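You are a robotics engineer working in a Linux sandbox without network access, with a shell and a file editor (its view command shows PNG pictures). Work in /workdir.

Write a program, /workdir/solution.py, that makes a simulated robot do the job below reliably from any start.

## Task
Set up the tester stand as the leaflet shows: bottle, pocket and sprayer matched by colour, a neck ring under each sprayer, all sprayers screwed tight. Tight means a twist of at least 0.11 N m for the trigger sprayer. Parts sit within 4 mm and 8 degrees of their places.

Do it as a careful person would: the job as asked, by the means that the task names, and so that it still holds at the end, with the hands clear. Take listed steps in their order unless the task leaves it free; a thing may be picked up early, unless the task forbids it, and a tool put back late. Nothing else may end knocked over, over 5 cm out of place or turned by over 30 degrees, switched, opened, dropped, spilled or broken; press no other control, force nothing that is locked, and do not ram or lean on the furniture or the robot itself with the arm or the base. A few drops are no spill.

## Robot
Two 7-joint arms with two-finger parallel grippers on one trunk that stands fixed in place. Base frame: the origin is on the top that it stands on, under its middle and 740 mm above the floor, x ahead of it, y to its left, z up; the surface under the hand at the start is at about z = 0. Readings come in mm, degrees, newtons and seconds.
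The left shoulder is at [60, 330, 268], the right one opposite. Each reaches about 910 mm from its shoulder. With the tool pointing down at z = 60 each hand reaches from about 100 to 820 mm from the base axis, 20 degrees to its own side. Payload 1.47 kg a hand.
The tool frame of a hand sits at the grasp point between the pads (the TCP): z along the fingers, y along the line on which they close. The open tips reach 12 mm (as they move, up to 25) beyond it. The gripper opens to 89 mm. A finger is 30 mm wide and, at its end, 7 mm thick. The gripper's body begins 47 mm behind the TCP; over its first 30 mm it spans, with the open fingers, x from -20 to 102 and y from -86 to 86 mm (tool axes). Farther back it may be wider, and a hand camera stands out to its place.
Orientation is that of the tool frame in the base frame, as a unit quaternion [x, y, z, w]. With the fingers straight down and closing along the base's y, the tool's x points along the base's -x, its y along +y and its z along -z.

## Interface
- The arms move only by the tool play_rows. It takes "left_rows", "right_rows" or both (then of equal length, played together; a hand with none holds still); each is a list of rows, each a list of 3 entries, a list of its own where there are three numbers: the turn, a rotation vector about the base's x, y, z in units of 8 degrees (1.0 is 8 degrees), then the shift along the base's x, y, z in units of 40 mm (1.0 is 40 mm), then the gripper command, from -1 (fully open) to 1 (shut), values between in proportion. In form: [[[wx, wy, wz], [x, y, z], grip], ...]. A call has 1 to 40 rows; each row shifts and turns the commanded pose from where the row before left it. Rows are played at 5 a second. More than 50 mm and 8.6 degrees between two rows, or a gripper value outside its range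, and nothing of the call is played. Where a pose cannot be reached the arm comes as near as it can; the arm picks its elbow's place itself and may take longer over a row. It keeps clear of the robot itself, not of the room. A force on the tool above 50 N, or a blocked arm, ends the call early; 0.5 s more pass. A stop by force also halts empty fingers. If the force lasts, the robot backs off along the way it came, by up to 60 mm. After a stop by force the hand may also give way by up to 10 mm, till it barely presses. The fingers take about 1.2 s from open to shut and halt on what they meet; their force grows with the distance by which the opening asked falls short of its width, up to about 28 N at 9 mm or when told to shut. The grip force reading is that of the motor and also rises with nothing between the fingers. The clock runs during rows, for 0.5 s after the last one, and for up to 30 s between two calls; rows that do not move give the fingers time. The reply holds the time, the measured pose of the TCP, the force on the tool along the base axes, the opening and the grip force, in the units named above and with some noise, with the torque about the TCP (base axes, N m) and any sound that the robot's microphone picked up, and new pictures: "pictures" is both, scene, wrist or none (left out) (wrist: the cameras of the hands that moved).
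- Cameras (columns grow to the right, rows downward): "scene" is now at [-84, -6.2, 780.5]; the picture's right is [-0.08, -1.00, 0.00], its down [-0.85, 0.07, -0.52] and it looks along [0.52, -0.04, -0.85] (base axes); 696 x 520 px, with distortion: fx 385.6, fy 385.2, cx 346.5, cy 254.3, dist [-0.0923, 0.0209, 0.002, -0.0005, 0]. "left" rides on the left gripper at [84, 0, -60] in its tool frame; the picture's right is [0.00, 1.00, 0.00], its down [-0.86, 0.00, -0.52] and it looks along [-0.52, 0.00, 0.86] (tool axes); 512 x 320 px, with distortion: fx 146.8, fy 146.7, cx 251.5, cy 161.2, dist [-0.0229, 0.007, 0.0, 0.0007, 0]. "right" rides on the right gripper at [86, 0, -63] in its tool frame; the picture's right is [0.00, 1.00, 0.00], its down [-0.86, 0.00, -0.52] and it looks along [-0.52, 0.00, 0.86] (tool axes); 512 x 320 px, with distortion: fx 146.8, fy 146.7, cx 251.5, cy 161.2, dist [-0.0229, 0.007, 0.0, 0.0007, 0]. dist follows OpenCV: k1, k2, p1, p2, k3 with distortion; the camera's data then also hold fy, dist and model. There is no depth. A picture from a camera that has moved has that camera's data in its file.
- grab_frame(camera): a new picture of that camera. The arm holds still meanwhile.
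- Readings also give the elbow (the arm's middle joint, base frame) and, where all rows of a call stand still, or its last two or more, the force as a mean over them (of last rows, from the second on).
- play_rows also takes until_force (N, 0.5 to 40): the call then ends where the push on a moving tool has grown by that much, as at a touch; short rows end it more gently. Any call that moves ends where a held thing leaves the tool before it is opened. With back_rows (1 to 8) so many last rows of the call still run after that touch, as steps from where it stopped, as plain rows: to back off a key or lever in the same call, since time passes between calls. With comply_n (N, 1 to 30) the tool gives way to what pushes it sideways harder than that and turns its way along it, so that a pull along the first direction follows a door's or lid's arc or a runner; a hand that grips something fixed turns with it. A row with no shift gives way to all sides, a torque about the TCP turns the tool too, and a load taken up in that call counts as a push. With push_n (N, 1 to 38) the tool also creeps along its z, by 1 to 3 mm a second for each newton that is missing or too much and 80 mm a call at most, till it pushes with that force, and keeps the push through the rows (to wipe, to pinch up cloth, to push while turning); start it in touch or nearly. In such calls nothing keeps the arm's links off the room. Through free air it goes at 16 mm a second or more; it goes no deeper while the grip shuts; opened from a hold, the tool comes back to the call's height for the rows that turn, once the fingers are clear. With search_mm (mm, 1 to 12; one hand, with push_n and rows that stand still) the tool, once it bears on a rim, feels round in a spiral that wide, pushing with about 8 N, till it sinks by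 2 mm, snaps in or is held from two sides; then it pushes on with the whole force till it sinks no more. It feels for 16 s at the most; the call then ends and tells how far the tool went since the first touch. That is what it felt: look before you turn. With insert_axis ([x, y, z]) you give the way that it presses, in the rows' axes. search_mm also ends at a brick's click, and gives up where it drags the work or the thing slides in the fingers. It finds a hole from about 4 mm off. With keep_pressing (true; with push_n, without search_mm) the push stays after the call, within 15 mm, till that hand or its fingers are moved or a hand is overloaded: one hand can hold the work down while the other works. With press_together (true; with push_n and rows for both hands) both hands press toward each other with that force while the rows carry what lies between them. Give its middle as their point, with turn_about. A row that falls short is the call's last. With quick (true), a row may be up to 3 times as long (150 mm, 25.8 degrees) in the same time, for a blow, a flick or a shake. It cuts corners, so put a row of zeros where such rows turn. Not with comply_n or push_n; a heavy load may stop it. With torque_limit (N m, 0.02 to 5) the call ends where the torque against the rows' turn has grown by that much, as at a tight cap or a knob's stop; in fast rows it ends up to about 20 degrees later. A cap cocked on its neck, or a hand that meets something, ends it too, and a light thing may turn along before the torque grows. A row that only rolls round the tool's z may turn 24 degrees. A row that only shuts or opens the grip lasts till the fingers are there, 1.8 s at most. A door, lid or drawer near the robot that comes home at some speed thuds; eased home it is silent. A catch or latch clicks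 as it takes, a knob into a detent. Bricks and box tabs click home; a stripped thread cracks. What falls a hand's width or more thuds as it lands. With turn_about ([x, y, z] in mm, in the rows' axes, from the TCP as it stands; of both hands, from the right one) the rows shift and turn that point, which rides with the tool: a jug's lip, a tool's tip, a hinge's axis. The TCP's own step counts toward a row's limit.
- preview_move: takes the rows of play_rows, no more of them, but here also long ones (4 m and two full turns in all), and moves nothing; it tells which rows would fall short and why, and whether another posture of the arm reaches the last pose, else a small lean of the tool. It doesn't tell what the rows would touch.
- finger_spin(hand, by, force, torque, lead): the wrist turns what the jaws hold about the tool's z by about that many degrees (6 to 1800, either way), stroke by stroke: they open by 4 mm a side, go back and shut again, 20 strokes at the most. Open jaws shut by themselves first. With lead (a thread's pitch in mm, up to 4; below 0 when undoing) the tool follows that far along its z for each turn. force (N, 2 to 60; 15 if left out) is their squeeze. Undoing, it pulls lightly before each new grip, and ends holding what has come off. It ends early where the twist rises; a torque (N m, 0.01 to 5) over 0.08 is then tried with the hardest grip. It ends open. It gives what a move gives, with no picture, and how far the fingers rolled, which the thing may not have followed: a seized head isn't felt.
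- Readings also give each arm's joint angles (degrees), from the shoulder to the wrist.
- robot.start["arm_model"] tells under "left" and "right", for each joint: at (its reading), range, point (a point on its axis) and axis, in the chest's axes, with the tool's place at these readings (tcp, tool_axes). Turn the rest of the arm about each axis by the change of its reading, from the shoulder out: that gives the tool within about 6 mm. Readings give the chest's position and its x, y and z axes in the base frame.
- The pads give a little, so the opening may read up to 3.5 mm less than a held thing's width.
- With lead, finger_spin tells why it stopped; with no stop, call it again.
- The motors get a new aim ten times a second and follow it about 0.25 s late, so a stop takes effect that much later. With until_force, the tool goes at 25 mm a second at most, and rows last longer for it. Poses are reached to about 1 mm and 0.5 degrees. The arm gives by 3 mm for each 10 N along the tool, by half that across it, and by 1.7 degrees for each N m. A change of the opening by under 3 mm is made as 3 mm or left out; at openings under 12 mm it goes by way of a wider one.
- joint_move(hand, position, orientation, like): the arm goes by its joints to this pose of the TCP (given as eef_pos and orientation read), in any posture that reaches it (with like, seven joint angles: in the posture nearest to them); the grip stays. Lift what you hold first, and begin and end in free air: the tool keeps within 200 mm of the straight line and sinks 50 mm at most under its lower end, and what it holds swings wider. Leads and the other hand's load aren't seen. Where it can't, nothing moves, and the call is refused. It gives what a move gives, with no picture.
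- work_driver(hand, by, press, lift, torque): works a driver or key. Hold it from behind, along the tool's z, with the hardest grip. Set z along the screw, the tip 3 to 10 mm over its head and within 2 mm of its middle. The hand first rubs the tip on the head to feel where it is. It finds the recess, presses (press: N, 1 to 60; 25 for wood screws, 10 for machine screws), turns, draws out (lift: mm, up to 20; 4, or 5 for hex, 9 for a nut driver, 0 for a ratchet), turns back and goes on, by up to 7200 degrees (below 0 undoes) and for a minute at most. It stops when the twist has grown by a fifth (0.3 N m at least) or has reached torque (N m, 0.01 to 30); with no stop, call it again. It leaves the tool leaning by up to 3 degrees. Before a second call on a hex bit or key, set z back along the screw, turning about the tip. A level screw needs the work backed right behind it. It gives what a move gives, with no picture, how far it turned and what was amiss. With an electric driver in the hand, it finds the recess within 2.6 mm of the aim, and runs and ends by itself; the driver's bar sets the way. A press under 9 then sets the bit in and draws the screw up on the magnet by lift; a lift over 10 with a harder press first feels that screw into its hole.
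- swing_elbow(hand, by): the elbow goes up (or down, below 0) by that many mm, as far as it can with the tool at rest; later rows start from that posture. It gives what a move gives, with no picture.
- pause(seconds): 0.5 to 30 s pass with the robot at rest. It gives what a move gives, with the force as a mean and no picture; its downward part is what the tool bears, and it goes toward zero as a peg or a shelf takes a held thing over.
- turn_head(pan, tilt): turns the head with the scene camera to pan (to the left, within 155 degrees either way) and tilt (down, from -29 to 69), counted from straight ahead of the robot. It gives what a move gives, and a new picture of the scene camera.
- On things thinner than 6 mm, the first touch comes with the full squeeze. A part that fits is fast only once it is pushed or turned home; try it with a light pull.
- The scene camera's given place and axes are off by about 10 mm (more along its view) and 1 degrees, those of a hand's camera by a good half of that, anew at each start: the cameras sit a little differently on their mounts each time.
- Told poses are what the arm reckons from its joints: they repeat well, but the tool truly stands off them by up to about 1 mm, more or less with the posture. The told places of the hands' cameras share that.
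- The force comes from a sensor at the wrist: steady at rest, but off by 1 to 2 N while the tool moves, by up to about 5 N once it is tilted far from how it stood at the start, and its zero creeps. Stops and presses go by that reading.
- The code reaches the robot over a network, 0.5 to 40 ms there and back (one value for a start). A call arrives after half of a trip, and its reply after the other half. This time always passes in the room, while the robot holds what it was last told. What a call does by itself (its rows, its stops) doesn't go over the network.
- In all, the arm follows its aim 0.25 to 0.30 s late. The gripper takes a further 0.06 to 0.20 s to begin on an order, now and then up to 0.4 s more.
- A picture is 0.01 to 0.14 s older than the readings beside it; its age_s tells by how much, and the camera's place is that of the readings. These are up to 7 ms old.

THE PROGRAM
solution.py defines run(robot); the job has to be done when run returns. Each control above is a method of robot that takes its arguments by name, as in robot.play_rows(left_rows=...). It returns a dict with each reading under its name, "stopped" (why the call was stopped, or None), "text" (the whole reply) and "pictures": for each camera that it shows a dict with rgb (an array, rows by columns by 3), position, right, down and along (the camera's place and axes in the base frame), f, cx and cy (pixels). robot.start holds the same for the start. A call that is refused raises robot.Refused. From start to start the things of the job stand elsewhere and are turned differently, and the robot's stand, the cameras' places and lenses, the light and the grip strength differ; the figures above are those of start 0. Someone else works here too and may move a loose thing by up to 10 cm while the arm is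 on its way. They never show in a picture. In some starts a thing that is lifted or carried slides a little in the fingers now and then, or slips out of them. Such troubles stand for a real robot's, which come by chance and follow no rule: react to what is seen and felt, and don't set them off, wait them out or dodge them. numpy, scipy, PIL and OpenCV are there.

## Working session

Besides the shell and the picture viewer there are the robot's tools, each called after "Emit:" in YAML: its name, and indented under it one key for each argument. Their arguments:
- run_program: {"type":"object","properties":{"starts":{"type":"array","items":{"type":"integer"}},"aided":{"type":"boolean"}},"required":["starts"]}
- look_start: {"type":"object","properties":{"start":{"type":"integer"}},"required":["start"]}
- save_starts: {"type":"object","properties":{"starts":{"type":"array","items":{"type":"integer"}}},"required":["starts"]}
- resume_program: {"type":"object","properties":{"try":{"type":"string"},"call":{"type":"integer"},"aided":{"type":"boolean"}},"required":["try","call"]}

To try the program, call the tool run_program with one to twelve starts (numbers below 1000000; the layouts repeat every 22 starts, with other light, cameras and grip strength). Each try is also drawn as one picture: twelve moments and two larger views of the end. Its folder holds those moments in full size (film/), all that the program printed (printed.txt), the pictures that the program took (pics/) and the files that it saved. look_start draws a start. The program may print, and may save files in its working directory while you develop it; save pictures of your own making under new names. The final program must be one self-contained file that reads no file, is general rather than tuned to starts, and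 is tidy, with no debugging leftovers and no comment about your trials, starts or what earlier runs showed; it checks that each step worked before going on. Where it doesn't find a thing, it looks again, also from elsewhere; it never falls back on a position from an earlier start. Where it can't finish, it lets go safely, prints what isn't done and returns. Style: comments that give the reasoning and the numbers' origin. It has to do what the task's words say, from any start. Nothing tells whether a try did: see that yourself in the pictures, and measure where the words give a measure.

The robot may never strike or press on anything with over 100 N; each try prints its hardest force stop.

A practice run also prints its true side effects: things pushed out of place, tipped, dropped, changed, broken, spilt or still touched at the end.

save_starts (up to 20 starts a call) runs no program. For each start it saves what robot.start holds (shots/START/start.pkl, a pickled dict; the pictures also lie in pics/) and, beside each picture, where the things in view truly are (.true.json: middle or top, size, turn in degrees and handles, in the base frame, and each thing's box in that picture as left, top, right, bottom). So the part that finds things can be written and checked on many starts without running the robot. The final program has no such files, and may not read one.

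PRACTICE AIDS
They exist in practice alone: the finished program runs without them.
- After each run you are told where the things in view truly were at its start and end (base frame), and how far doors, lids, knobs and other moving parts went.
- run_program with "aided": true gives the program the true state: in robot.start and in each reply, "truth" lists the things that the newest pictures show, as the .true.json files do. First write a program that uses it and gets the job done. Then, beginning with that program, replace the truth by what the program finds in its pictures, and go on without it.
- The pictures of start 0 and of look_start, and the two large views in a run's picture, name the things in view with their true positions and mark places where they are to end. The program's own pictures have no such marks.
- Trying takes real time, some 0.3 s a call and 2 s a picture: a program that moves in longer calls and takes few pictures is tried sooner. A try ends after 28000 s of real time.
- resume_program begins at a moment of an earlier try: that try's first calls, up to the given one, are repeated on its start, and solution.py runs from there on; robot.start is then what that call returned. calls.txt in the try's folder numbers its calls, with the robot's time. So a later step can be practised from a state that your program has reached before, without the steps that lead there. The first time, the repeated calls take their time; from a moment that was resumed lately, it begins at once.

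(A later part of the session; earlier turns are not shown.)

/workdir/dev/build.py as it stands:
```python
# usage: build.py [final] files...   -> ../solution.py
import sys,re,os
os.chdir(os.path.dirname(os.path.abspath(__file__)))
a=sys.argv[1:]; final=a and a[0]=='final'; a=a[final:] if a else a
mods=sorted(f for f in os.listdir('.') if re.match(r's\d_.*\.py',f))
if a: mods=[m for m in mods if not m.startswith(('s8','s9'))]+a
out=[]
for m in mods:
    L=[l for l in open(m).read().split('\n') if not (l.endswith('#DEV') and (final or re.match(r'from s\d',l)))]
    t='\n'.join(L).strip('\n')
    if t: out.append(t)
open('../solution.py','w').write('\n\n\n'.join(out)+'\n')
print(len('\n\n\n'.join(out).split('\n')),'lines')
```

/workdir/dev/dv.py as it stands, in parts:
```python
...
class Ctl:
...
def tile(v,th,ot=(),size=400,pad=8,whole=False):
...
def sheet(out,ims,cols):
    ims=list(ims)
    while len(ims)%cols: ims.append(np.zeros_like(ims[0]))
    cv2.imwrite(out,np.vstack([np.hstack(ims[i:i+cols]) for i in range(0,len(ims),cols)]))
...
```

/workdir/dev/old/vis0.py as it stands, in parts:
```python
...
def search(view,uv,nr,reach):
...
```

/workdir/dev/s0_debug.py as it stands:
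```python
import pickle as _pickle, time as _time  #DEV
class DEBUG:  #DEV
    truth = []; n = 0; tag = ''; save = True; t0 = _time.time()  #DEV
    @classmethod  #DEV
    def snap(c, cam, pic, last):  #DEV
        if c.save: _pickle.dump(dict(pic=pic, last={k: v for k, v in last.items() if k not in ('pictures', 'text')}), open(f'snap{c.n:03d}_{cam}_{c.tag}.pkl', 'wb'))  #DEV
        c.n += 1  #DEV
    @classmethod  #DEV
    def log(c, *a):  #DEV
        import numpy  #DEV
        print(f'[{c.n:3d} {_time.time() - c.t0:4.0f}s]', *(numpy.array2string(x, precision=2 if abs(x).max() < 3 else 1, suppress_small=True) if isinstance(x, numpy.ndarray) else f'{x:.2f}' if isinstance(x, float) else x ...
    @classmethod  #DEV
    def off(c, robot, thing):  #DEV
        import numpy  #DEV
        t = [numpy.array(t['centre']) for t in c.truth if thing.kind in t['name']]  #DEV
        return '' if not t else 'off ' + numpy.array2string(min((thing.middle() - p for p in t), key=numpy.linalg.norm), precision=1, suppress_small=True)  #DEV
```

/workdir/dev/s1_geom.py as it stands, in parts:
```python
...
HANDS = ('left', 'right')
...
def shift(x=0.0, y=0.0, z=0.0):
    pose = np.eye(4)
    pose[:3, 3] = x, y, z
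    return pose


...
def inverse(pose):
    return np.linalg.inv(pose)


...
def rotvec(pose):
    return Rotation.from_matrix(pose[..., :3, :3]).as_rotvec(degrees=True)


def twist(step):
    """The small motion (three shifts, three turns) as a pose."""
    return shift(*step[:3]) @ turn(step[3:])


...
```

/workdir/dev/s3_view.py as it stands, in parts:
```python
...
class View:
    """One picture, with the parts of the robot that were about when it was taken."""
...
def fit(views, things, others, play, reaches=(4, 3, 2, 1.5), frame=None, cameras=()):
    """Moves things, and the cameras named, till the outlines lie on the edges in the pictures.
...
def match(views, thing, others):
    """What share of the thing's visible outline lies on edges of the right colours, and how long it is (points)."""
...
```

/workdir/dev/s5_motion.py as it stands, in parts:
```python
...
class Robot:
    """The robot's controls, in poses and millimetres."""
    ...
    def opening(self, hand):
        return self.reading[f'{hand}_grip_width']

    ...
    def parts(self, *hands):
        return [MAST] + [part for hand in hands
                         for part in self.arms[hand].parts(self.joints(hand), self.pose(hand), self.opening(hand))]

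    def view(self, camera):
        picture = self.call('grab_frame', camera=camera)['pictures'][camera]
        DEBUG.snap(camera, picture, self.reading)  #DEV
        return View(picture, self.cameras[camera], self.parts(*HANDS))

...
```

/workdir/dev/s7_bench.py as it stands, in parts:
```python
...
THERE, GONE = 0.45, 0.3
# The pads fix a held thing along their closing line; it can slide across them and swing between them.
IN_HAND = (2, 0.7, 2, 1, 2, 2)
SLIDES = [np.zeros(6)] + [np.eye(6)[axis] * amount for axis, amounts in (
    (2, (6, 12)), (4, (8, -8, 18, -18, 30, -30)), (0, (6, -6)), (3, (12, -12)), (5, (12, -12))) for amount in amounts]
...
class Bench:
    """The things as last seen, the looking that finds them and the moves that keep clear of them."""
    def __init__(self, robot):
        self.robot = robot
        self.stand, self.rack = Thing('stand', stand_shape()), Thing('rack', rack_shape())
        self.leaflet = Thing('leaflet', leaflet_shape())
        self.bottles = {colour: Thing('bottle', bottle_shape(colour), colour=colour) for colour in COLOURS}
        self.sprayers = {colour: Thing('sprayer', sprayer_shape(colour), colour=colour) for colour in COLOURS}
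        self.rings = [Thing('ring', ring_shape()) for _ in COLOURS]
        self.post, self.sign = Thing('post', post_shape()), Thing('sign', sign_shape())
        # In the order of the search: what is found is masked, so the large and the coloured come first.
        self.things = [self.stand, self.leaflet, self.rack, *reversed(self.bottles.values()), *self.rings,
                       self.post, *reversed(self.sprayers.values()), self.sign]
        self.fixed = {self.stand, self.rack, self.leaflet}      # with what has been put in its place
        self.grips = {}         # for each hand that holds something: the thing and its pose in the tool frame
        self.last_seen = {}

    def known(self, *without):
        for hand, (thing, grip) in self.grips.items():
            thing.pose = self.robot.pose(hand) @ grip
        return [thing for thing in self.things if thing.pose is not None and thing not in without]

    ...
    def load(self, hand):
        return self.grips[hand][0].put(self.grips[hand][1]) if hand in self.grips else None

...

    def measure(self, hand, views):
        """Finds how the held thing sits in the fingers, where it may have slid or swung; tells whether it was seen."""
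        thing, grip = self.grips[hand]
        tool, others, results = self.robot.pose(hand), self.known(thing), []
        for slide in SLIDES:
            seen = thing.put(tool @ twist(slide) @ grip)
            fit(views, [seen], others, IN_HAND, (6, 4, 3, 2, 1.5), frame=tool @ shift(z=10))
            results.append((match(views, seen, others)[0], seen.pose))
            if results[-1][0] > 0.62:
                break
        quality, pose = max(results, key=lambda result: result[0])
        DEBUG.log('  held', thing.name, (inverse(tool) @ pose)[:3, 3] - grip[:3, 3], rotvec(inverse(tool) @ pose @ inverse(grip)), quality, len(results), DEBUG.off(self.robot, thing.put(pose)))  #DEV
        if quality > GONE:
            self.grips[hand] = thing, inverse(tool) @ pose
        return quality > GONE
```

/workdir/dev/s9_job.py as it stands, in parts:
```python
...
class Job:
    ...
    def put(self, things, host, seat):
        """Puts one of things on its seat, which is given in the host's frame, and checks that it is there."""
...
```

View /tmp/a.png

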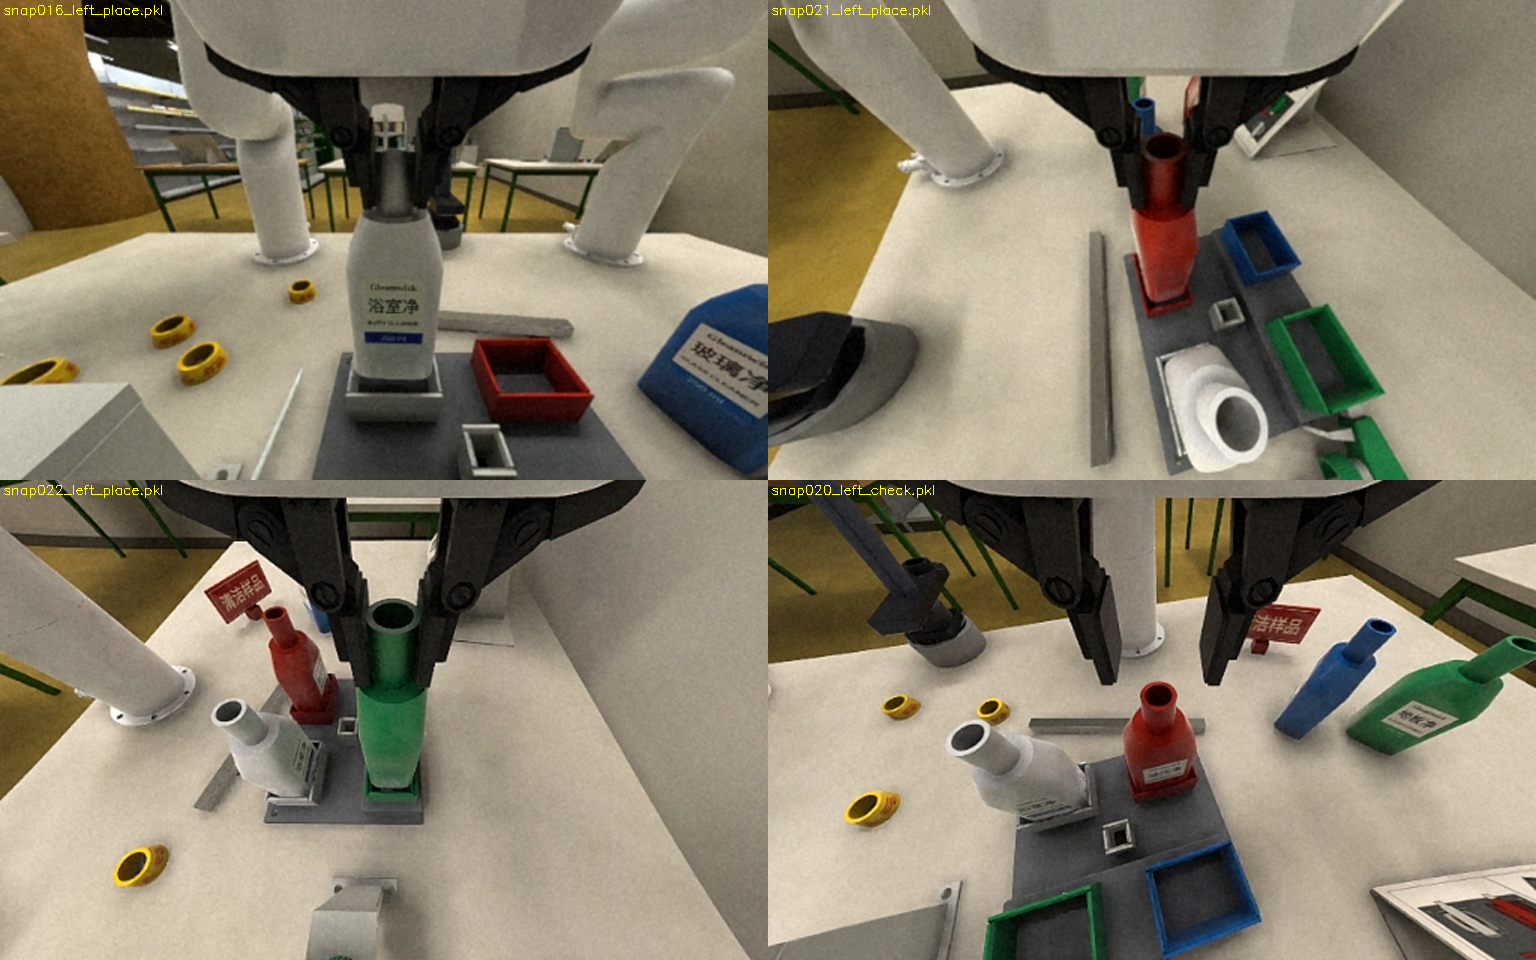

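```bash
cd /workdir/dev; python - <<'E'
import re
s=open('s5_motion.py').read()
s=s.replace("DEBUG.snap(camera, picture, self.reading)  #DEV","DEBUG.snap(camera, picture, self.reading, self)  #DEV")
open('s5_motion.py','w').write(s)
s=open('s0_debug.py').read()
s=s.replace("def snap(c, cam, pic, last):","def snap(c, cam, pic, last, robot):")
s=s.replace("_pickle.dump(dict(pic=pic, ","_pickle.dump(dict(pic=pic, state=c.state(robot), truth=c.truth, ")
s=s.replace("    @classmethod  #DEV\n    def log(","""    @classmethod  #DEV
    def state(c, robot):  #DEV
        b = c.bench; b.known()  #DEV
        return dict(poses=[t.pose for t in b.things], cams={k: v.error for k, v in robot.cameras.items()}, grips={h: (b.things.index(t), g) for h, (t, g) in b.grips.items()}, fixed=[b.things.index(t) for t in b.fixed])  #DEV
    @classmethod  #DEV
    def log(""")
open('s0_debug.py','w').write(s)
s=open('s7_bench.py').read()
s=s.replace("        self.last_seen = {}\n","        self.last_seen = {}\n        DEBUG.bench = self  #DEV\n")
open('s7_bench.py','w').write(s)
E
python - <<'E'
import pickle
d=pickle.load(open('/workdir/runs/013_start4/snap022_left_place.pkl','rb'))
for t in d['last']['truth']: print(t)
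E
```

```text
{'name': 'spray bottle', 'centre': [312.0, 524.0, 80.0], 'size': [64.0, 44.0, 160.0], 'yaw': -54.0, 'tilt': 0, 'foot_top_z': [0.0, 160.0]}
{'name': 'neck ring', 'centre': [181.0, 90.0, 9.0], 'size': [41.0, 39.0, 18.0], 'yaw': 80.0, 'tilt': 0, 'foot_top_z': [0.0, 18.0]}
{'name': 'spray bottle', 'centre': [459.0, 191.0, 164.0], 'size': [64.0, 44.0, 160.0], 'yaw': 89.0, 'tilt': 0, 'foot_top_z': [83.0, 244.0]}
{'name': 'neck ring', 'centre': [292.0, -30.0, 9.0], 'size': [41.0, 39.0, 18.0], 'yaw': -48.0, 'tilt': 0, 'foot_top_z': [0.0, 18.0]}
{'name': 'spray bottle', 'centre': [342.0, 307.0, 88.0], 'size': [64.0, 44.0, 160.0], 'yaw': -91.0, 'tilt': 0, 'foot_top_z': [8.0, 168.0]}
{'name': 'neck ring', 'centre': [133.0, -52.0, 9.0], 'size': [41.0, 39.0, 18.0], 'yaw': 107.0, 'tilt': 0, 'foot_top_z': [0.0, 18.0]}
{'name': 'spray bottle', 'centre': [342.0, 192.0, 88.0], 'size': [64.0, 44.0, 160.0], 'yaw': 89.0, 'tilt': 0, 'foot_top_z': [8.0, 168.0]}
{'name': 'neck ring', 'centre': [329.0, -309.0, 9.0], 'size': [41.0, 39.0, 18.0], 'yaw': -174.0, 'tilt': 0, 'foot_top_z': [0.0, 18.0]}
{'name': 'square post', 'centre': [255.0, 269.0, 8.0], 'size': [16.0, 16.0, 250.0], 'yaw': -115.0, 'tilt': 90, 'foot_top_z': [0.0, 16.0]}
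{'name': 'tester sign', 'centre': [155.0, 552.0, 45.0], 'size': [130.0, 25.0, 89.0], 'yaw': -115.0, 'tilt': 0, 'foot_top_z': [0.0, 89.0]}
{'name': 'trigger sprayer', 'centre': [422.0, -80.0, 96.0], 'size': [31.0, 78.0, 163.0], 'yaw': -90.0, 'tilt': 0, 'foot_top_z': [14.0, 177.0]}
{'name': 'trigger sprayer', 'centre': [422.0, 40.0, 96.0], 'size': [31.0, 78.0, 163.0], 'yaw': -90.0, 'tilt': 0, 'foot_top_z': [14.0, 177.0]}
{'name': 'trigger sprayer', 'centre': [443.0, -289.0, 18.0], 'size': [31.0, 78.0, 163.0], 'yaw': 162.0, 'tilt': 94, 'foot_top_z': [-2.0, 39.0]}
{'name': 'trigger sprayer', 'centre': [422.0, -20.0, 96.0], 'size': [31.0, 78.0, 163.0], 'yaw': -90.0, 'tilt': 0, 'foot_top_z': [14.0, 177.0]}
```

```bash
cd /workdir/dev; python - <<'E'
s=open('s7_bench.py').read()
a=s.index("    def measure(self")
s=s[:a]+'''    def measure(self, hand, views):
        """Finds how the held thing sits in the fingers, where it may have slid or swung; tells whether it was seen."""
        thing, grip = self.grips[hand]
        tool, others, results = self.robot.pose(hand), self.known(thing), []
        for slide in SLIDES:
            seen = thing.put(tool @ twist(slide) @ grip)
            fit(views, [seen], others, IN_HAND, (3, 2, 1.5), frame=tool @ shift(z=10))
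            results.append((match(views, seen, others)[0] - 0.15 * any(slide), seen.pose))
            if results[0][0] > 0.5:
                break
        quality, pose = max(results, key=lambda result: result[0])
        DEBUG.log('  held', thing.name, (inverse(tool) @ pose)[:3, 3] - grip[:3, 3], rotvec(inverse(tool) @ pose @ inverse(grip)), match(views, thing, others)[0], quality, len(results), DEBUG.off(self.robot, thing), DEBUG.off(self.robot, thing.put(pose)))  #DEV
        if quality > GONE and thing.kind in ('sprayer', 'post'):
            self.grips[hand] = thing, inverse(tool) @ pose
        return quality > GONE
'''
s=s.replace("IN_HAND = (2, 0.7, 2, 1, 2, 2)","IN_HAND = (0.7, 0.3, 0.7, 0.3, 0.7, 0.5)")
open('s7_bench.py','w').write(s)
E
cat >> dv.py <<'E'
def state(run,n):
    """bench and view as they were at snap n"""
    f=glob.glob(f'/workdir/runs/{run}/snap{n:03d}*')[0]; d=pickle.load(open(f,'rb')); st=int(re.search(r'start(\d+)',run).group(1))
    c=Ctl(); c.start=pickle.load(open(f'/workdir/shots/{st%22}/start.pkl','rb')); r=Robot(c); r.reading=d['last']; b=Bench(r); s=d['state']
    for t,p in zip(b.things,s['poses']): t.pose=p
    for k,e in s['cams'].items(): r.cameras[k].error=e
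    b.grips={h:(b.things[i],g) for h,(i,g) in s['grips'].items()}; b.fixed={b.things[i] for i in s['fixed']}
    r.asked={h:r.opening(h) for h in HANDS}
    cam=f.split('/')[-1].split('_')[1]; v=View(d['pic'],r.cameras[cam],r.parts(*HANDS)); v.n=n; v.cam=cam; DEBUG.truth=d['truth']
    return r,b,v
E
python build.py
```

```text
1621 lines
```

Emit:
run_program:
  starts: [0,4,6,9]
  aided: true

```text
start 0: the program ran to its end; ended at 443 s after 231 calls; force stops 0; side effects: ts sprayer white is still touched; picture: runs/014_start0/film.png
truly, at the start (base frame, mm): spray bottle middle [362.0, 150.0, 80.0], turned 9.0 degrees; neck ring middle [199.0, -247.0, 9.0], turned -180.0 degrees; spray bottle middle [381.0, 350.0, 80.0], turned -119.0 degrees; neck ring middle [317.0, -308.0, 9.0], turned -59.0 degrees; spray bottle middle [448.0, 240.0, 80.0], turned -176.0 degrees; neck ring middle [277.0, -377.0, 9.0], turned -93.0 degrees; spray bottle middle [228.0, 248.0, 80.0], turned -109.0 degrees; neck ring middle [337.0, -449.0, 9.0], turned 16.0 degrees; square post middle [258.0, -16.0, 8.0], turned -104.0 degrees; tester sign middle [505.0, 360.0, 45.0], turned -123.0 degrees; trigger sprayer middle [531.0, -331.0, 18.0], turned -164.0 degrees; trigger sprayer middle [412.0, -192.0, 17.0], turned 88.0 degrees; trigger sprayer middle [422.0, -440.0, 96.0], turned -90.0 degrees; trigger sprayer middle [422.0, -320.0, 96.0], turned -90.0 degrees
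truly, at the end (base frame, mm): spray bottle middle [459.0, 8.0, 118.0], turned 90.0 degrees; neck ring middle [458.0, -110.0, 173.0], turned -178.0 degrees; spray bottle middle [459.0, -109.0, 118.0], turned -91.0 degrees; neck ring middle [459.0, 7.0, 173.0], turned -96.0 degrees; spray bottle middle [341.0, 7.0, 88.0], turned 90.0 degrees; neck ring middle [342.0, 8.0, 143.0], turned -3.0 degrees; spray bottle middle [341.0, -108.0, 88.0], turned -90.0 degrees; neck ring middle [340.0, -107.0, 143.0], turned -174.0 degrees; square post middle [258.0, -16.0, 8.0], turned -104.0 degrees; tester sign middle [505.0, 360.0, 45.0], turned -123.0 degrees; trigger sprayer middle [531.0, -331.0, 18.0], turned -164.0 degrees; trigger sprayer middle [412.0, -192.0, 17.0], turned 88.0 degrees; trigger sprayer middle [422.0, -440.0, 96.0], turned -90.0 degrees; trigger sprayer middle [339.0, -112.0, 261.0], turned -87.0 degrees
Not done: the sprayer does not go in

start 4: the program ran to its end; ended at 353 s after 183 calls; force stops 0; side effects: none; picture: runs/014_start4/film.png
truly, at the start (base frame, mm): spray bottle middle [312.0, 524.0, 80.0], turned -54.0 degrees; neck ring middle [181.0, 90.0, 9.0], turned 80.0 degrees; spray bottle middle [365.0, 616.0, 80.0], turned -142.0 degrees; neck ring middle [292.0, -30.0, 9.0], turned -48.0 degrees; spray bottle middle [402.0, 441.0, 80.0], turned -54.0 degrees; neck ring middle [133.0, -52.0, 9.0], turned 107.0 degrees; spray bottle middle [252.0, 656.0, 80.0], turned 143.0 degrees; neck ring middle [329.0, -309.0, 9.0], turned -174.0 degrees; square post middle [255.0, 269.0, 8.0], turned -115.0 degrees; tester sign middle [155.0, 552.0, 45.0], turned -115.0 degrees; trigger sprayer middle [422.0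, -80.0, 96.0], turned -90.0 degrees; trigger sprayer middle [422.0, 40.0, 96.0], turned -90.0 degrees; trigger sprayer middle [443.0, -289.0, 18.0], turned 162.0 degrees; trigger sprayer middle [422.0, -20.0, 96.0], turned -90.0 degrees; leaflet middle [634.0, 677.0, 133.0], turned -98.0 degrees
truly, at the end (base frame, mm): spray bottle middle [458.0, 307.0, 118.0], turned -90.0 degrees; neck ring middle [459.0, 308.0, 173.0], turned 141.0 degrees; spray bottle middle [459.0, 192.0, 118.0], turned 89.0 degrees; neck ring middle [459.0, 192.0, 173.0], turned -42.0 degrees; spray bottle middle [342.0, 307.0, 88.0], turned -90.0 degrees; neck ring middle [342.0, 308.0, 143.0], turned 19.0 degrees; spray bottle middle [342.0, 191.0, 88.0], turned 89.0 degrees; neck ring middle [329.0, -309.0, 9.0], turned -174.0 degrees; square post middle [255.0, 269.0, 8.0], turned -115.0 degrees; tester sign middle [155.0, 552.0, 45.0], turned -115.0 degrees; trigger sprayer middle [422.0, -80.0, 96.0], turned -90.0 degrees; trigger sprayer middle [422.0, 40.0, 96.0], turned -90.0 degrees; trigger sprayer middle [443.0, -289.0, 18.0], turned 162.0 degrees; trigger sprayer middle [422.0, -20.0, 96.0], turned -90.0 degrees
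Not done: the right arm has no free way aside

start 6: the program ran to its end; ended at 185 s after 82 calls; force stops 0; side effects: ts bottle red is still touched; picture: runs/014_start6/film.png
truly, at the start (base frame, mm): spray bottle middle [276.0, 282.0, 80.0], turned -28.0 degrees; neck ring middle [232.0, -106.0, 9.0], turned 157.0 degrees; neck ring middle [269.0, -183.0, 9.0], turned 73.0 degrees; spray bottle middle [375.0, 336.0, 80.0], turned -65.0 degrees; neck ring middle [192.0, -252.0, 9.0], turned -70.0 degrees; spray bottle middle [369.0, 446.0, 80.0], turned -104.0 degrees; neck ring middle [178.0, -363.0, 9.0], turned -145.0 degrees; square post middle [167.0, 114.0, 8.0], turned -118.0 degrees; tester sign middle [183.0, 430.0, 45.0], turned 42.0 degrees; trigger sprayer middle [372.0, -230.0, 96.0], turned -90.0 degrees; trigger sprayer middle [372.0, -110.0, 96.0], turned -90.0 degrees; trigger sprayer middle [304.0, -357.0, 18.0], turned -42.0 degrees; trigger sprayer middle [372.0, -170.0, 96.0], turned -90.0 degrees; leaflet middle [537.0, 550.0, 133.0], turned -94.0 degrees
truly, at the end (base frame, mm): spray bottle middle [276.0, 282.0, 80.0], turned -28.0 degrees; neck ring middle [232.0, -106.0, 9.0], turned 157.0 degrees; spray bottle middle [265.0, 560.0, 80.0], turned -130.0 degrees; neck ring middle [269.0, -183.0, 9.0], turned 73.0 degrees; spray bottle middle [291.0, 158.0, 131.0], turned -90.0 degrees; neck ring middle [192.0, -252.0, 9.0], turned -70.0 degrees; spray bottle middle [292.0, 42.0, 88.0], turned -93.0 degrees; neck ring middle [178.0, -363.0, 9.0], turned -145.0 degrees; square post middle [167.0, 114.0, 8.0], turned -118.0 degrees; tester sign middle [183.0, 430.0, 45.0], turned 42.0 degrees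; trigger sprayer middle [372.0, -230.0, 96.0], turned -90.0 degrees; trigger sprayer middle [372.0, -110.0, 96.0], turned -90.0 degrees; trigger sprayer middle [304.0, -357.0, 18.0], turned -42.0 degrees; trigger sprayer middle [372.0, -170.0, 96.0], turned -90.0 degrees
Not done: the red bottle is not to be seen in the left hand

start 9: the program ran to its end; ended at 242 s after 120 calls; force stops 0; side effects: ts bottle blue is still touched; picture: runs/014_start9/film.png
truly, at the start (base frame, mm): spray bottle middle [182.0, 412.0, 80.0], turned 139.0 degrees; neck ring middle [340.0, 106.0, 9.0], turned 67.0 degrees; spray bottle middle [375.0, 664.0, 80.0], turned 123.0 degrees; neck ring middle [235.0, 68.0, 9.0], turned -79.0 degrees; spray bottle middle [371.0, 462.0, 80.0], turned 63.0 degrees; neck ring middle [267.0, -82.0, 9.0], turned 157.0 degrees; spray bottle middle [268.0, 472.0, 80.0], turned -97.0 degrees; neck ring middle [214.0, -163.0, 9.0], turned -52.0 degrees; square post middle [268.0, 269.0, 8.0], turned -93.0 degrees; tester sign middle [152.0, 573.0, 45.0], turned -3.0 degrees; trigger sprayer middle [507.0, -72.0, 18.0], turned -103.0 degrees; trigger sprayer middle [422.0, 40.0, 96.0], turned -90.0 degrees; trigger sprayer middle [388.0, -209.0, 18.0], turned -15.0 degrees; trigger sprayer middle [422.0, -20.0, 96.0], turned -90.0 degrees; leaflet middle [651.0, 572.0, 133.0], turned -99.0 degrees
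truly, at the end (base frame, mm): spray bottle middle [448.0, 311.0, 165.0], turned 93.0 degrees; neck ring middle [340.0, 106.0, 9.0], turned 67.0 degrees; spray bottle middle [458.0, 191.0, 118.0], turned 91.0 degrees; neck ring middle [235.0, 68.0, 9.0], turned -79.0 degrees; spray bottle middle [342.0, 308.0, 88.0], turned 90.0 degrees; neck ring middle [267.0, -82.0, 9.0], turned 157.0 degrees; spray bottle middle [342.0, 191.0, 88.0], turned -91.0 degrees; neck ring middle [214.0, -163.0, 9.0], turned -52.0 degrees; square post middle [268.0, 269.0, 8.0], turned -93.0 degrees; tester sign middle [152.0, 573.0, 45.0], turned -3.0 degrees; trigger sprayer middle [507.0, -72.0, 18.0], turned -103.0 degrees; trigger sprayer middle [422.0, 40.0, 96.0], turned -90.0 degrees; trigger sprayer middle [388.0, -209.0, 18.0], turned -15.0 degrees; trigger sprayer middle [422.0, -20.0, 96.0], turned -90.0 degrees; leaflet middle [651.0, 572.0, 133.0], turned -99.0 degrees
Not done: the bottle does not go in
```

```bash
cd /workdir/runs; for s in 0 4 6 9; do echo == $s; grep -v -e '\] find' -e 'line up' 014_start$s/log.txt | grep '^\[' | cut -c1-170 | sed -e 's/  */ /g' | tail -$([ $s = 0 ] && echo 62 || echo 22); done
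```

```text
== 0
[ 15 215s] stand [400.8 -49.6 0. ] -0.02 [8.8 5.1 8.6 4.6 1.5 0.2] [ 2.2 1.1 -18.6 4.3 2.6 3.1] [-4.8 -3.4 4.6 -0.5 4.8 1.5]
[ 15 215s] pick white bottle left [235. 246.3 158. ] tilt 35 46 2.33
[ 16 225s] see white bottle [-0.18 -0.56 -0. ] 0.69 off [-0.1 0.2 -0.2]
[ 16 232s] gripped white bottle 22.70 [ 0.7 -0.8 0.3] [0.53 0.53 0.59]
[ 17 248s] held white bottle [ 0.62 -0.28 -0.36] [ 0.07 0.27 -0.05] 0.41 0.44 15 off [ 0.4 0.1 -0.6] off [ 0.8 0.2 -0.6]
[ 17 256s] lowered [ 0.48 -0.53 0.55] [-0.2 -0.3 1.1]
[ 18 260s] placed white bottle [-0.1 -0.42 -0.01] [-0.02 -0.09 0.01] 0.72 off [ 0.7 0. -0.3] t 156.30
[ 18 261s] pick red bottle left [448.4 240.8 153.9] tilt 0 46 0.00
[ 19 264s] see red bottle [-0.58 0.03 -0. ] 0.67 off [-0.1 0.8 -0.2]
[ 19 270s] gripped red bottle 22.10 [0.3 0.1 0.6] [ 0.53 -0.21 0.79]
[ 20 285s] held red bottle [-0.52 -0.24 -0.53] [ 0.08 0. -0.02] 0.34 0.44 15 off [ 0.6 0.9 -1. ] off [ 0.9 1.4 -0.4]
[ 20 293s] lowered [-0.03 -0.47 -0.11] [ 0.1 -0.3 1. ]
[ 21 296s] placed red bottle [ 0.21 -0.07 -0. ] [-0.06 -0.19 -0.01] 0.62 off [ 2.1 1.4 -0.3] t 186.20
[ 21 297s] pick green bottle left [381.4 351.2 153.9] tilt 0 46 0.00
[ 22 300s] see green bottle [-0.3 -1.05 0. ] 0.59 off [ 0.1 0.2 -0.3]
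[ 22 306s] gripped green bottle 23.50 [ 0.4 -0.1 0.8] [ 0.24 0.21 -0.11]
[ 23 320s] held green bottle [ 0.4 0.15 -0.3 ] [-0.06 0.22 -0. ] 0.43 0.47 15 off [ 0.8 0.8 -0.1] off [1. 0.7 0.2]
[ 23 329s] lowered [0.03 0.03 0.11] [0.1 0. 1.3]
[ 24 333s] placed green bottle [-0.05 -0.58 0.01] [0.22 0.04 0.08] 0.67 off [-0.3 0.8 -0.2] t 216.10
[ 24 333s] pick blue bottle left [362.5 150.4 153.9] tilt 0 46 0.00
[ 25 337s] see blue bottle [-0.47 -0.23 0. ] 0.61 off [ 0.1 0.2 -0.2]
[ 25 344s] gripped blue bottle 23.20 [ 0.2 -0.3 0.7] [-0.38 -0.31 0.19]
[ 26 358s] held blue bottle [ 0.94 -0.18 -0.66] [ 0.05 0.47 -0.02] 0.25 0.39 15 off [ 0.4 0.3 -0.4] off [0.6 0.6 0.2]
[ 26 365s] lowered [-0.08 -0.15 0.07] [0. 0.2 1.3]
[ 27 369s] placed blue bottle [-0.33 -0.27 0.03] [0.13 0.14 0.15] 0.58 off [ 0.5 0.1 -0.2] t 246.40
[ 27 370s] pick ring right [ 318.4 -304.1 30. ] tilt 15 61.50 1.00
[ 28 379s] see ring [-0.4 -0.43 -0. ] 0.70 off [ 0.7 0.5 -0. ]
[ 28 386s] gripped ring 36.70 [0. 0.1 0.7] [ 0.28 0.59 -0.48]
[ 29 398s] held ring [ 0.06 0.1 -0.12] [-0.01 -0.13 0.01] 0.72 0.74 1 off [ 0.6 0.1 -0.2] off [ 0.8 0.2 -0.1]
[ 29 406s] lowered [ 0.65 -0.21 -0.33] [0.6 0.4 1. ]
[ 30 409s] placed ring [ 0.84 -0.29 0.01] [ 0.04 0.01 -0.05] 0.81 off [0.5 0.7 0. ] t 284.60
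[ 30 410s] pick ring right [ 204.7 -243.5 31.2] tilt 28 61.50 1.87
[ 31 415s] see ring [-0.07 -0.34 -0. ] 0.66 off [ 0.7 0.5 -0. ]
[ 31 421s] gripped ring 36.70 [0.3 0.4 0.8] [-0.21 0.23 -0.41]
[ 32 430s] held ring [-0.11 0.02 -0.1 ] [-0.01 0.01 0.01] 0.51 0.53 1 off [ 0.8 0.3 -0.2] off [ 0.7 0.2 -0.1]
[ 32 436s] lowered [-0.23 -0.21 -0.01] [0.1 0. 0.5]
[ 33 439s] placed ring [ 0.06 -0.81 0.03] [ 0.01 -0.01 -0.04] 0.81 off [0.8 0.8 0. ] t 315.40
[ 33 440s] pick ring right [ 279.8 -378.1 30. ] tilt 15 61.50 1.00
[ 34 444s] see ring [-0.01 -0.75 -0. ] 0.72 off [ 0.6 0.4 -0. ]
[ 34 449s] gripped ring 37.50 [-0.1 0.6 0.8] [ 0.6 -0.01 -0.46]
[ 35 460s] held ring [-0.07 -0.02 -0.05] [0. 0.01 0. ] 0.50 0.50 1 off [0.5 0.5 0.5] off [0.4 0.4 0.6]
[ 35 466s] lowered [ 0.54 0.87 -0.06] [0. 0.2 1.5]
[ 36 469s] placed ring [-0.24 0.1 0. ] [ 0.03 -0.04 0.05] 0.80 off [ 0.6 0.5 -0. ] t 349.10
[ 36 470s] pick ring right [ 335.7 -451.5 30. ] tilt 15 61.50 1.00
[ 37 476s] see ring [-0.02 -0.39 -0. ] 0.76 off [ 0.3 -0.3 0. ]
[ 37 482s] gripped ring 37.20 [0.3 0.6 0.6] [ 0.59 -0.17 0.27]
[ 38 494s] held ring [0.21 0.04 0.01] [-0.01 -0.1 0.01] 0.71 0.75 1 off [ 0.6 -0.6 -0.5] off [ 0.8 -0.5 -0.6]
[ 38 501s] lowered [-0.07 -0.2 -0.21] [0.1 0.4 1.2]
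[ 39 504s] placed ring [ 0.91 0.96 -0.06] [ 0. -0.02 0.04] 0.82 off [ 0.5 -0. -0.1] t 386.10
[ 39 507s] pick white sprayer right [ 430.9 -321. 176.3] tilt 0 48 0.00
[ 40 509s] see white sprayer [0.15 0.97 0. ] 0.74 off [ 0.7 0.2 -0.5]
[ 40 514s] gripped white sprayer 26.00 [0.3 0.5 1.2] [0.47 0.1 0.85]
[ 41 525s] held white sprayer [-0.24 0.01 -0.11] [-0.05 -0.1 0.05] 0.68 0.68 1 off [ 1. 0.9 -0.5] off [ 0.7 0.8 -0.3]
[ 41 535s] lowered [-0.1 0.2 -4.7] [0.2 0.3 0.4]
[ 42 538s] held white sprayer [-0.28 -0.19 -0.15] [ 0.01 -0.22 -0.03] 0.63 0.71 1 off [0.6 0.8 0.2] off [0.2 1. 0.4]
[ 42 544s] lowered [ 0.8 -0.2 4.2] [0.1 0.6 1.4]
[ 42 566s] searched [ 5.6 -1.7 5.8] [-1.2 1.7 9.2]
[ 42 568s] lowered [-0.2 -0.3 5.1] [0.1 0.5 0.5]
== 4
[ 26 346s] held blue bottle [-3.1 -0. 0.1] [ 0. -1.05 0. ] 0.47 0.62 1 off [-0.5 -0.4 -0.3] off [-2.2 -0.4 -0.4]
[ 26 353s] lowered [ 0.2 -0.19 -0.17] [ 0. -0.1 0.6]
[ 27 356s] placed blue bottle [-0.71 -0.06 0.03] [ 0.1 -0.03 0.18] 0.58 off [-0.2 0.5 -0.2] t 243.40
[ 27 357s] pick ring left [184.6 87.6 30. ] tilt 15 61.50 1.00
[ 28 362s] see ring [-2.31 -0.65 -0. ] 0.72 off [-0.3 -0.3 -0. ]
[ 28 368s] gripped ring 36.70 [-0.1 0.2 0.1] [-0.4 -1.69 0.03]
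[ 29 383s] held ring [-0.17 -0.08 -0.13] [ 0.01 0. -0. ] 0.51 0.57 1 off [ 1.1 -1. -0.5] off [ 1. -0.9 -0.3]
[ 29 392s] lowered [ 1.47 0.12 -0.24] [0.2 0.1 0.8]
[ 30 395s] placed ring [ 0.86 0.37 -0.02] [ 0. -0.02 -0.01] 0.80 off [-0.3 -0.2 0. ] t 277.60
[ 30 396s] pick ring right [293.3 -30.8 26.9] tilt 0 61.50 0.00
[ 31 407s] see ring [-0.82 0.61 -0. ] 0.70 off [ 0.5 -0.2 -0. ]
[ 31 413s] gripped ring 38.40 [-0.4 0.3 0.5] [ 0.18 -0.29 -0.72]
[ 32 426s] held ring [0.18 0.05 0.01] [-0.01 0.1 -0. ] 0.73 0.77 1 off [ 0.3 -0.4 0.2] off [ 0.4 -0.3 0.2]
[ 32 434s] lowered [ 0.27 0.48 -0.13] [-0.2 0. 1. ]
[ 33 437s] placed ring [ 1.21 -0.06 -0.01] [0.05 0.02 0.01] 0.82 off [ 0.6 -0.2 0. ] t 318.00
[ 33 438s] pick ring right [134.5 -50.7 30. ] tilt 15 61.50 1.00
[ 34 443s] see ring [ 0.47 1.53 -0. ] 0.74 off [0.3 0.2 0. ]
[ 34 449s] gripped ring 38.10 [-0.1 0.2 0.4] [-0.18 0.34 0.16]
[ 35 460s] held ring [ 0.18 -0.02 0.11] [ 0. 0.03 -0. ] 0.43 0.48 15 off [ 0.7 0.5 -0.6] off [ 0.9 0.4 -0.7]
[ 35 467s] lowered [ 0.08 0.54 -0.88] [-0.4 0.5 0.7]
[ 36 470s] placed ring [ 1.38 -0.02 -0.05] [-0.01 -0.01 -0.01] 0.77 off [ 1.1 -0.2 -0. ] t 352.90
[ 36 472s] pick ring left [ 330.5 -309.7 26.9] tilt 0 61.50 0.00
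== 6
[ 15 213s] stand [349.6 99.9 -0. ] -0.18 [13.7 -0.5 16.3 5.7 1.8 -0.6] [ 2.2 6.7 -2.2 5.4 -0.6 4.8] [ -1.3 -0.4 -10.3 2. -1.9 -7.6]
[ 15 213s] pick white bottle left [368.3 447. 153.9] tilt 0 46 0.00
[ 16 224s] see white bottle [-0.2 -0.21 0. ] 0.59 off [-0.9 0.8 -0.2]
[ 16 232s] gripped white bottle 23.70 [ 0.1 -0.1 0.2] [ 0.09 -0.46 -0.01]
[ 17 249s] held white bottle [ 0.57 -0.16 -0.64] [0.04 0.44 0. ] 0.40 0.63 1 off [-0.5 0.4 -0.5] off [-0.6 0.5 0.1]
[ 17 255s] lowered [-0. 0. 28.9] [-0.1 0. 0.4]
[ 17 268s] searched [ 0.7 -1.58 -0.53] [-0.4 0.1 0.7]
[ 18 271s] placed white bottle [-0.33 -0.51 0.01] [ 0.12 -0.08 0.22] 0.43 off [-0.9 -0.4 -0.2] t 164.80
[ 18 272s] pick red bottle left [374.9 337.7 153.9] tilt 0 46 0.00
[ 19 275s] see red bottle [ 0.36 -0.9 -0. ] 0.51 off [ 0.2 0.8 -0.2]
[ 19 280s] gripped red bottle 22.40 [0.1 0.1 0.3] [ 0.08 0.21 -0.01]
[ 20 294s] held red bottle [-1.4 -0. 5.6] [ 0.01 -0.3 -0.03] 0.12 0.20 15 off [0.9 0.1 3. ] off [-0. 0.4 -2.5]
== 9
[ 17 255s] lowered [-0.13 0.13 0.4 ] [-0.2 0.1 0.6]
[ 18 258s] placed white bottle [-0.02 -0.24 0.02] [ 0.1 -0.19 0.4 ] 0.68 off [-0.2 0.1 -0.2] t 149.70
[ 18 259s] pick red bottle left [371. 462.7 153.9] tilt 0 46 0.00
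[ 19 262s] see red bottle [ 0.48 -0.67 0. ] 0.56 off [ 0.5 0. -0.2]
[ 19 268s] gripped red bottle 23.10 [-0.1 -0.2 0.4] [0.05 0.41 0.69]
[ 20 280s] held red bottle [ 0.46 -0.21 -0.78] [ 0.06 0.32 -0.02] 0.28 0.45 15 off [-0.4 -0.3 0.1] off [-0.5 -0.2 0.8]
[ 20 288s] lowered [-0.12 0.15 0.12] [-0.4 0.2 0.7]
[ 21 290s] placed red bottle [-0.28 0.15 -0.01] [-0.02 -0.04 0.45] 0.55 off [-0.4 -0.5 -0.3] t 179.30
[ 21 291s] pick green bottle left [374.1 663. 153.9] tilt 0 46 0.00
[ 22 295s] see green bottle [ 0.55 0.14 -0. ] 0.57 off [-0.3 -0.9 -0.3]
[ 22 301s] gripped green bottle 22.40 [0. 0. 0.9] [0.46 0.49 0.29]
[ 23 317s] held green bottle [-0.78 -0.16 -0.33] [ 0.05 -0.09 0.01] 0.36 0.44 15 off [-1. -0.4 0.1] off [-1.7 -0.5 0.4]
[ 23 326s] lowered [ 0.22 -0.18 0.19] [0.3 0.5 0.6]
[ 24 329s] placed green bottle [-0.32 0.4 0.03] [ 0.04 -0.03 0.22] 0.51 off [-0.5 0.7 -0.2] t 210.60
[ 24 330s] pick blue bottle left [188.3 415.6 158. ] tilt 35 46 2.33
[ 25 333s] see blue bottle [-1.9 -0.17 -0. ] 0.56 off [-1.9 -0.5 -0.2]
[ 25 333s] see post [0.8 1.53 0. ] 0.37 off [ 2. 2. -0.]
[ 25 340s] gripped blue bottle 22.80 [ 0.3 -0.1 0. ] [ 0.22 0.71 -0.29]
[ 26 355s] held blue bottle [-0.85 1.53 -0.26] [-0.27 -0.11 0.5 ] 0.38 0.65 1 off [-1.5 0.5 -1. ] off [-2. -0.2 -0.3]
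[ 26 360s] lowered [-0.9 0.5 29. ] [ 1. -0.2 -0.3]
[ 26 367s] searched [-13.3 4.8 9.6] [ 1.6 -0.5 0. ]
[ 26 369s] lowered [1.2 0.2 8. ] [ 5.5 -0.5 -3.5]
```

```bash
cd /workdir/dev; export OMP_NUM_THREADS=1; cat > /tmp/o.py <<'E'
from dv import *
ims=[]
for run,n in [('014_start0',17),('014_start0',20),('014_start0',26),('014_start6',20),('014_start9',20),('014_start6',17)]:
    r,b,v=state(run,n); h=v.cam; th=b.grips[h][0]; b.known()
    ims.append(tile(v,[th],b.known(th),size=520))
    print({k:x for k,x in r.reading.items() if 'torque' in k or 'force' in k})
sheet('/tmp/a.png',ims,3)
E
PYTHONPATH=. python /tmp/o.py
```

```text
Traceback (most recent call last):
  File "/tmp/o.py", line 1, in <module>
    from dv import *
  File "/workdir/dev/dv.py", line 2, in <module>
    from s9_job import *
  File "/workdir/dev/s9_job.py", line 1, in <module>
    from s8_hands import *  #DEV
    ^^^^^^^^^^^^^^^^^^^^^^
  File "/workdir/dev/s8_hands.py", line 1, in <module>
    from s7_bench import *  #DEV
    ^^^^^^^^^^^^^^^^^^^^^^
  File "/workdir/dev/s7_bench.py", line 1, in <module>
    from s6_search import *  #DEV
    ^^^^^^^^^^^^^^^^^^^^^^^
  File "/workdir/dev/s6_search.py", line 1, in <module>
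    from s2_shapes import *  #DEV
    ^^^^^^^^^^^^^^^^^^^^^^^
  File "/workdir/dev/s2_shapes.py", line 1, in <module>
    from s1_geom import *  #DEV
    ^^^^^^^^^^^^^^^^^^^^^
  File "/workdir/dev/s1_geom.py", line 7, in <module>
    import cv2
ModuleNotFoundError: No module named 'cv2'
```

View /tmp/a.png

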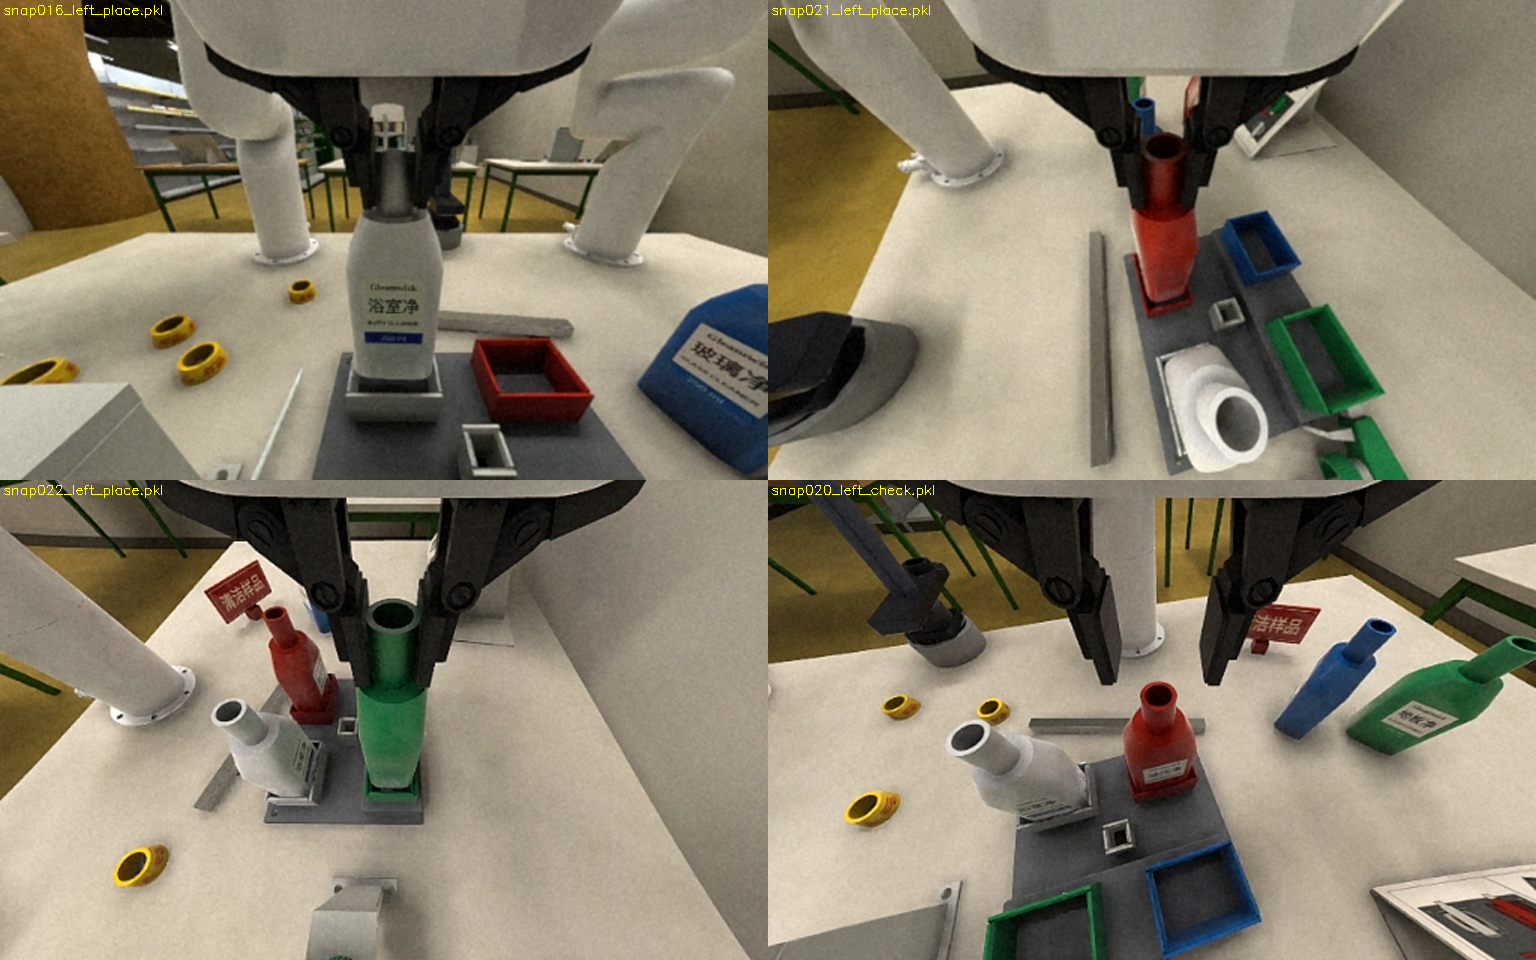

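```bash
cd /workdir/dev; export OMP_NUM_THREADS=1; python - < /tmp/o.py
```

```text
Traceback (most recent call last):
  File "<stdin>", line 4, in <module>
KeyError: 'left'
```

View /tmp/a.png

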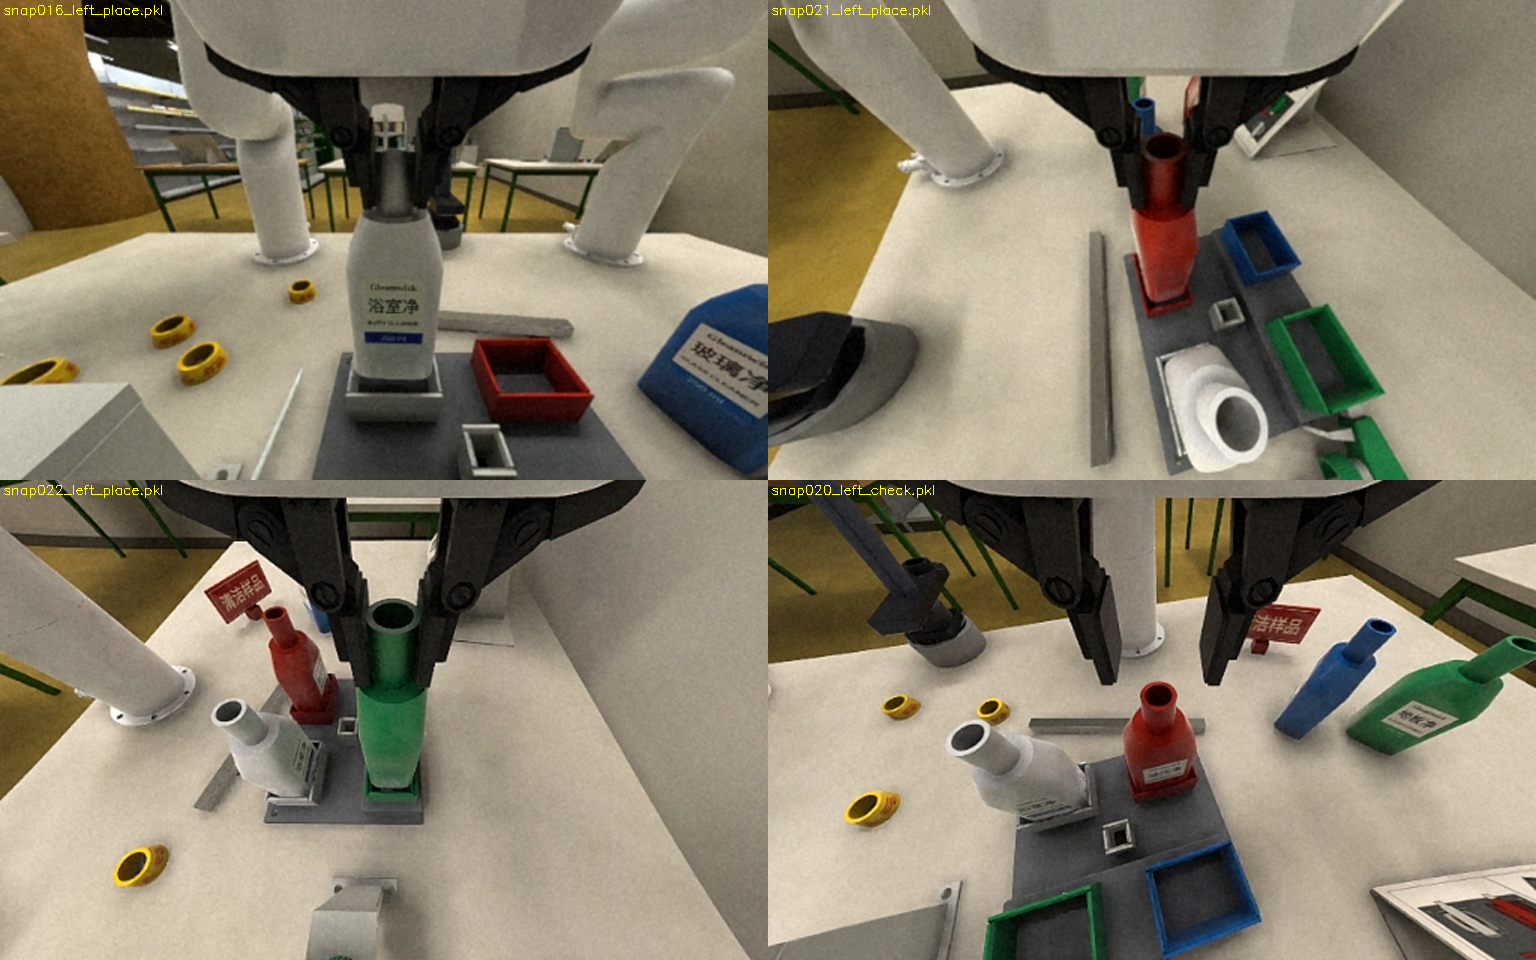

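```bash
cd /workdir/dev; export OMP_NUM_THREADS=1; sed -i 's/snap{n:03d}\*/snap{n-1:03d}*/; s/as they were at snap n/as they were at log number n/' dv.py; python - < /tmp/o.py | cut -c1-330 | head -3
```

```text
{'left_ft_force': [0.2, -0.5, 0.3], 'left_mean force': [0.23, -0.48, 0.25], 'left_torque': [0.07, -0.03, -0.05], 'left_grasp_force': 27.4, 'right_ft_force': [0.0, 0.6, 0.0], 'right_mean force': [0.19, 0.57, 0.2], 'right_torque': [-0.08, 0.0, 0.0], 'right_grasp_force': 0.0}
{'left_ft_force': [0.2, -0.3, -0.1], 'left_mean force': [0.19, -0.14, -0.09], 'left_torque': [0.05, 0.04, 0.0], 'left_grasp_force': 26.3, 'right_ft_force': [0.1, 0.5, 0.5], 'right_mean force': [0.13, 0.46, 0.43], 'right_torque': [-0.08, 0.03, 0.0], 'right_grasp_force': 0.1}
{'left_ft_force': [0.3, -0.1, 0.4], 'left_mean force': [0.18, 0.05, 0.4], 'left_torque': [0.02, 0.05, 0.01], 'left_grasp_force': 27.3, 'right_ft_force': [0.3, 0.5, 0.4], 'right_mean force': [0.3, 0.48, 0.4], 'right_torque': [-0.07, 0.05, 0.0], 'right_grasp_force': 0.1}
```

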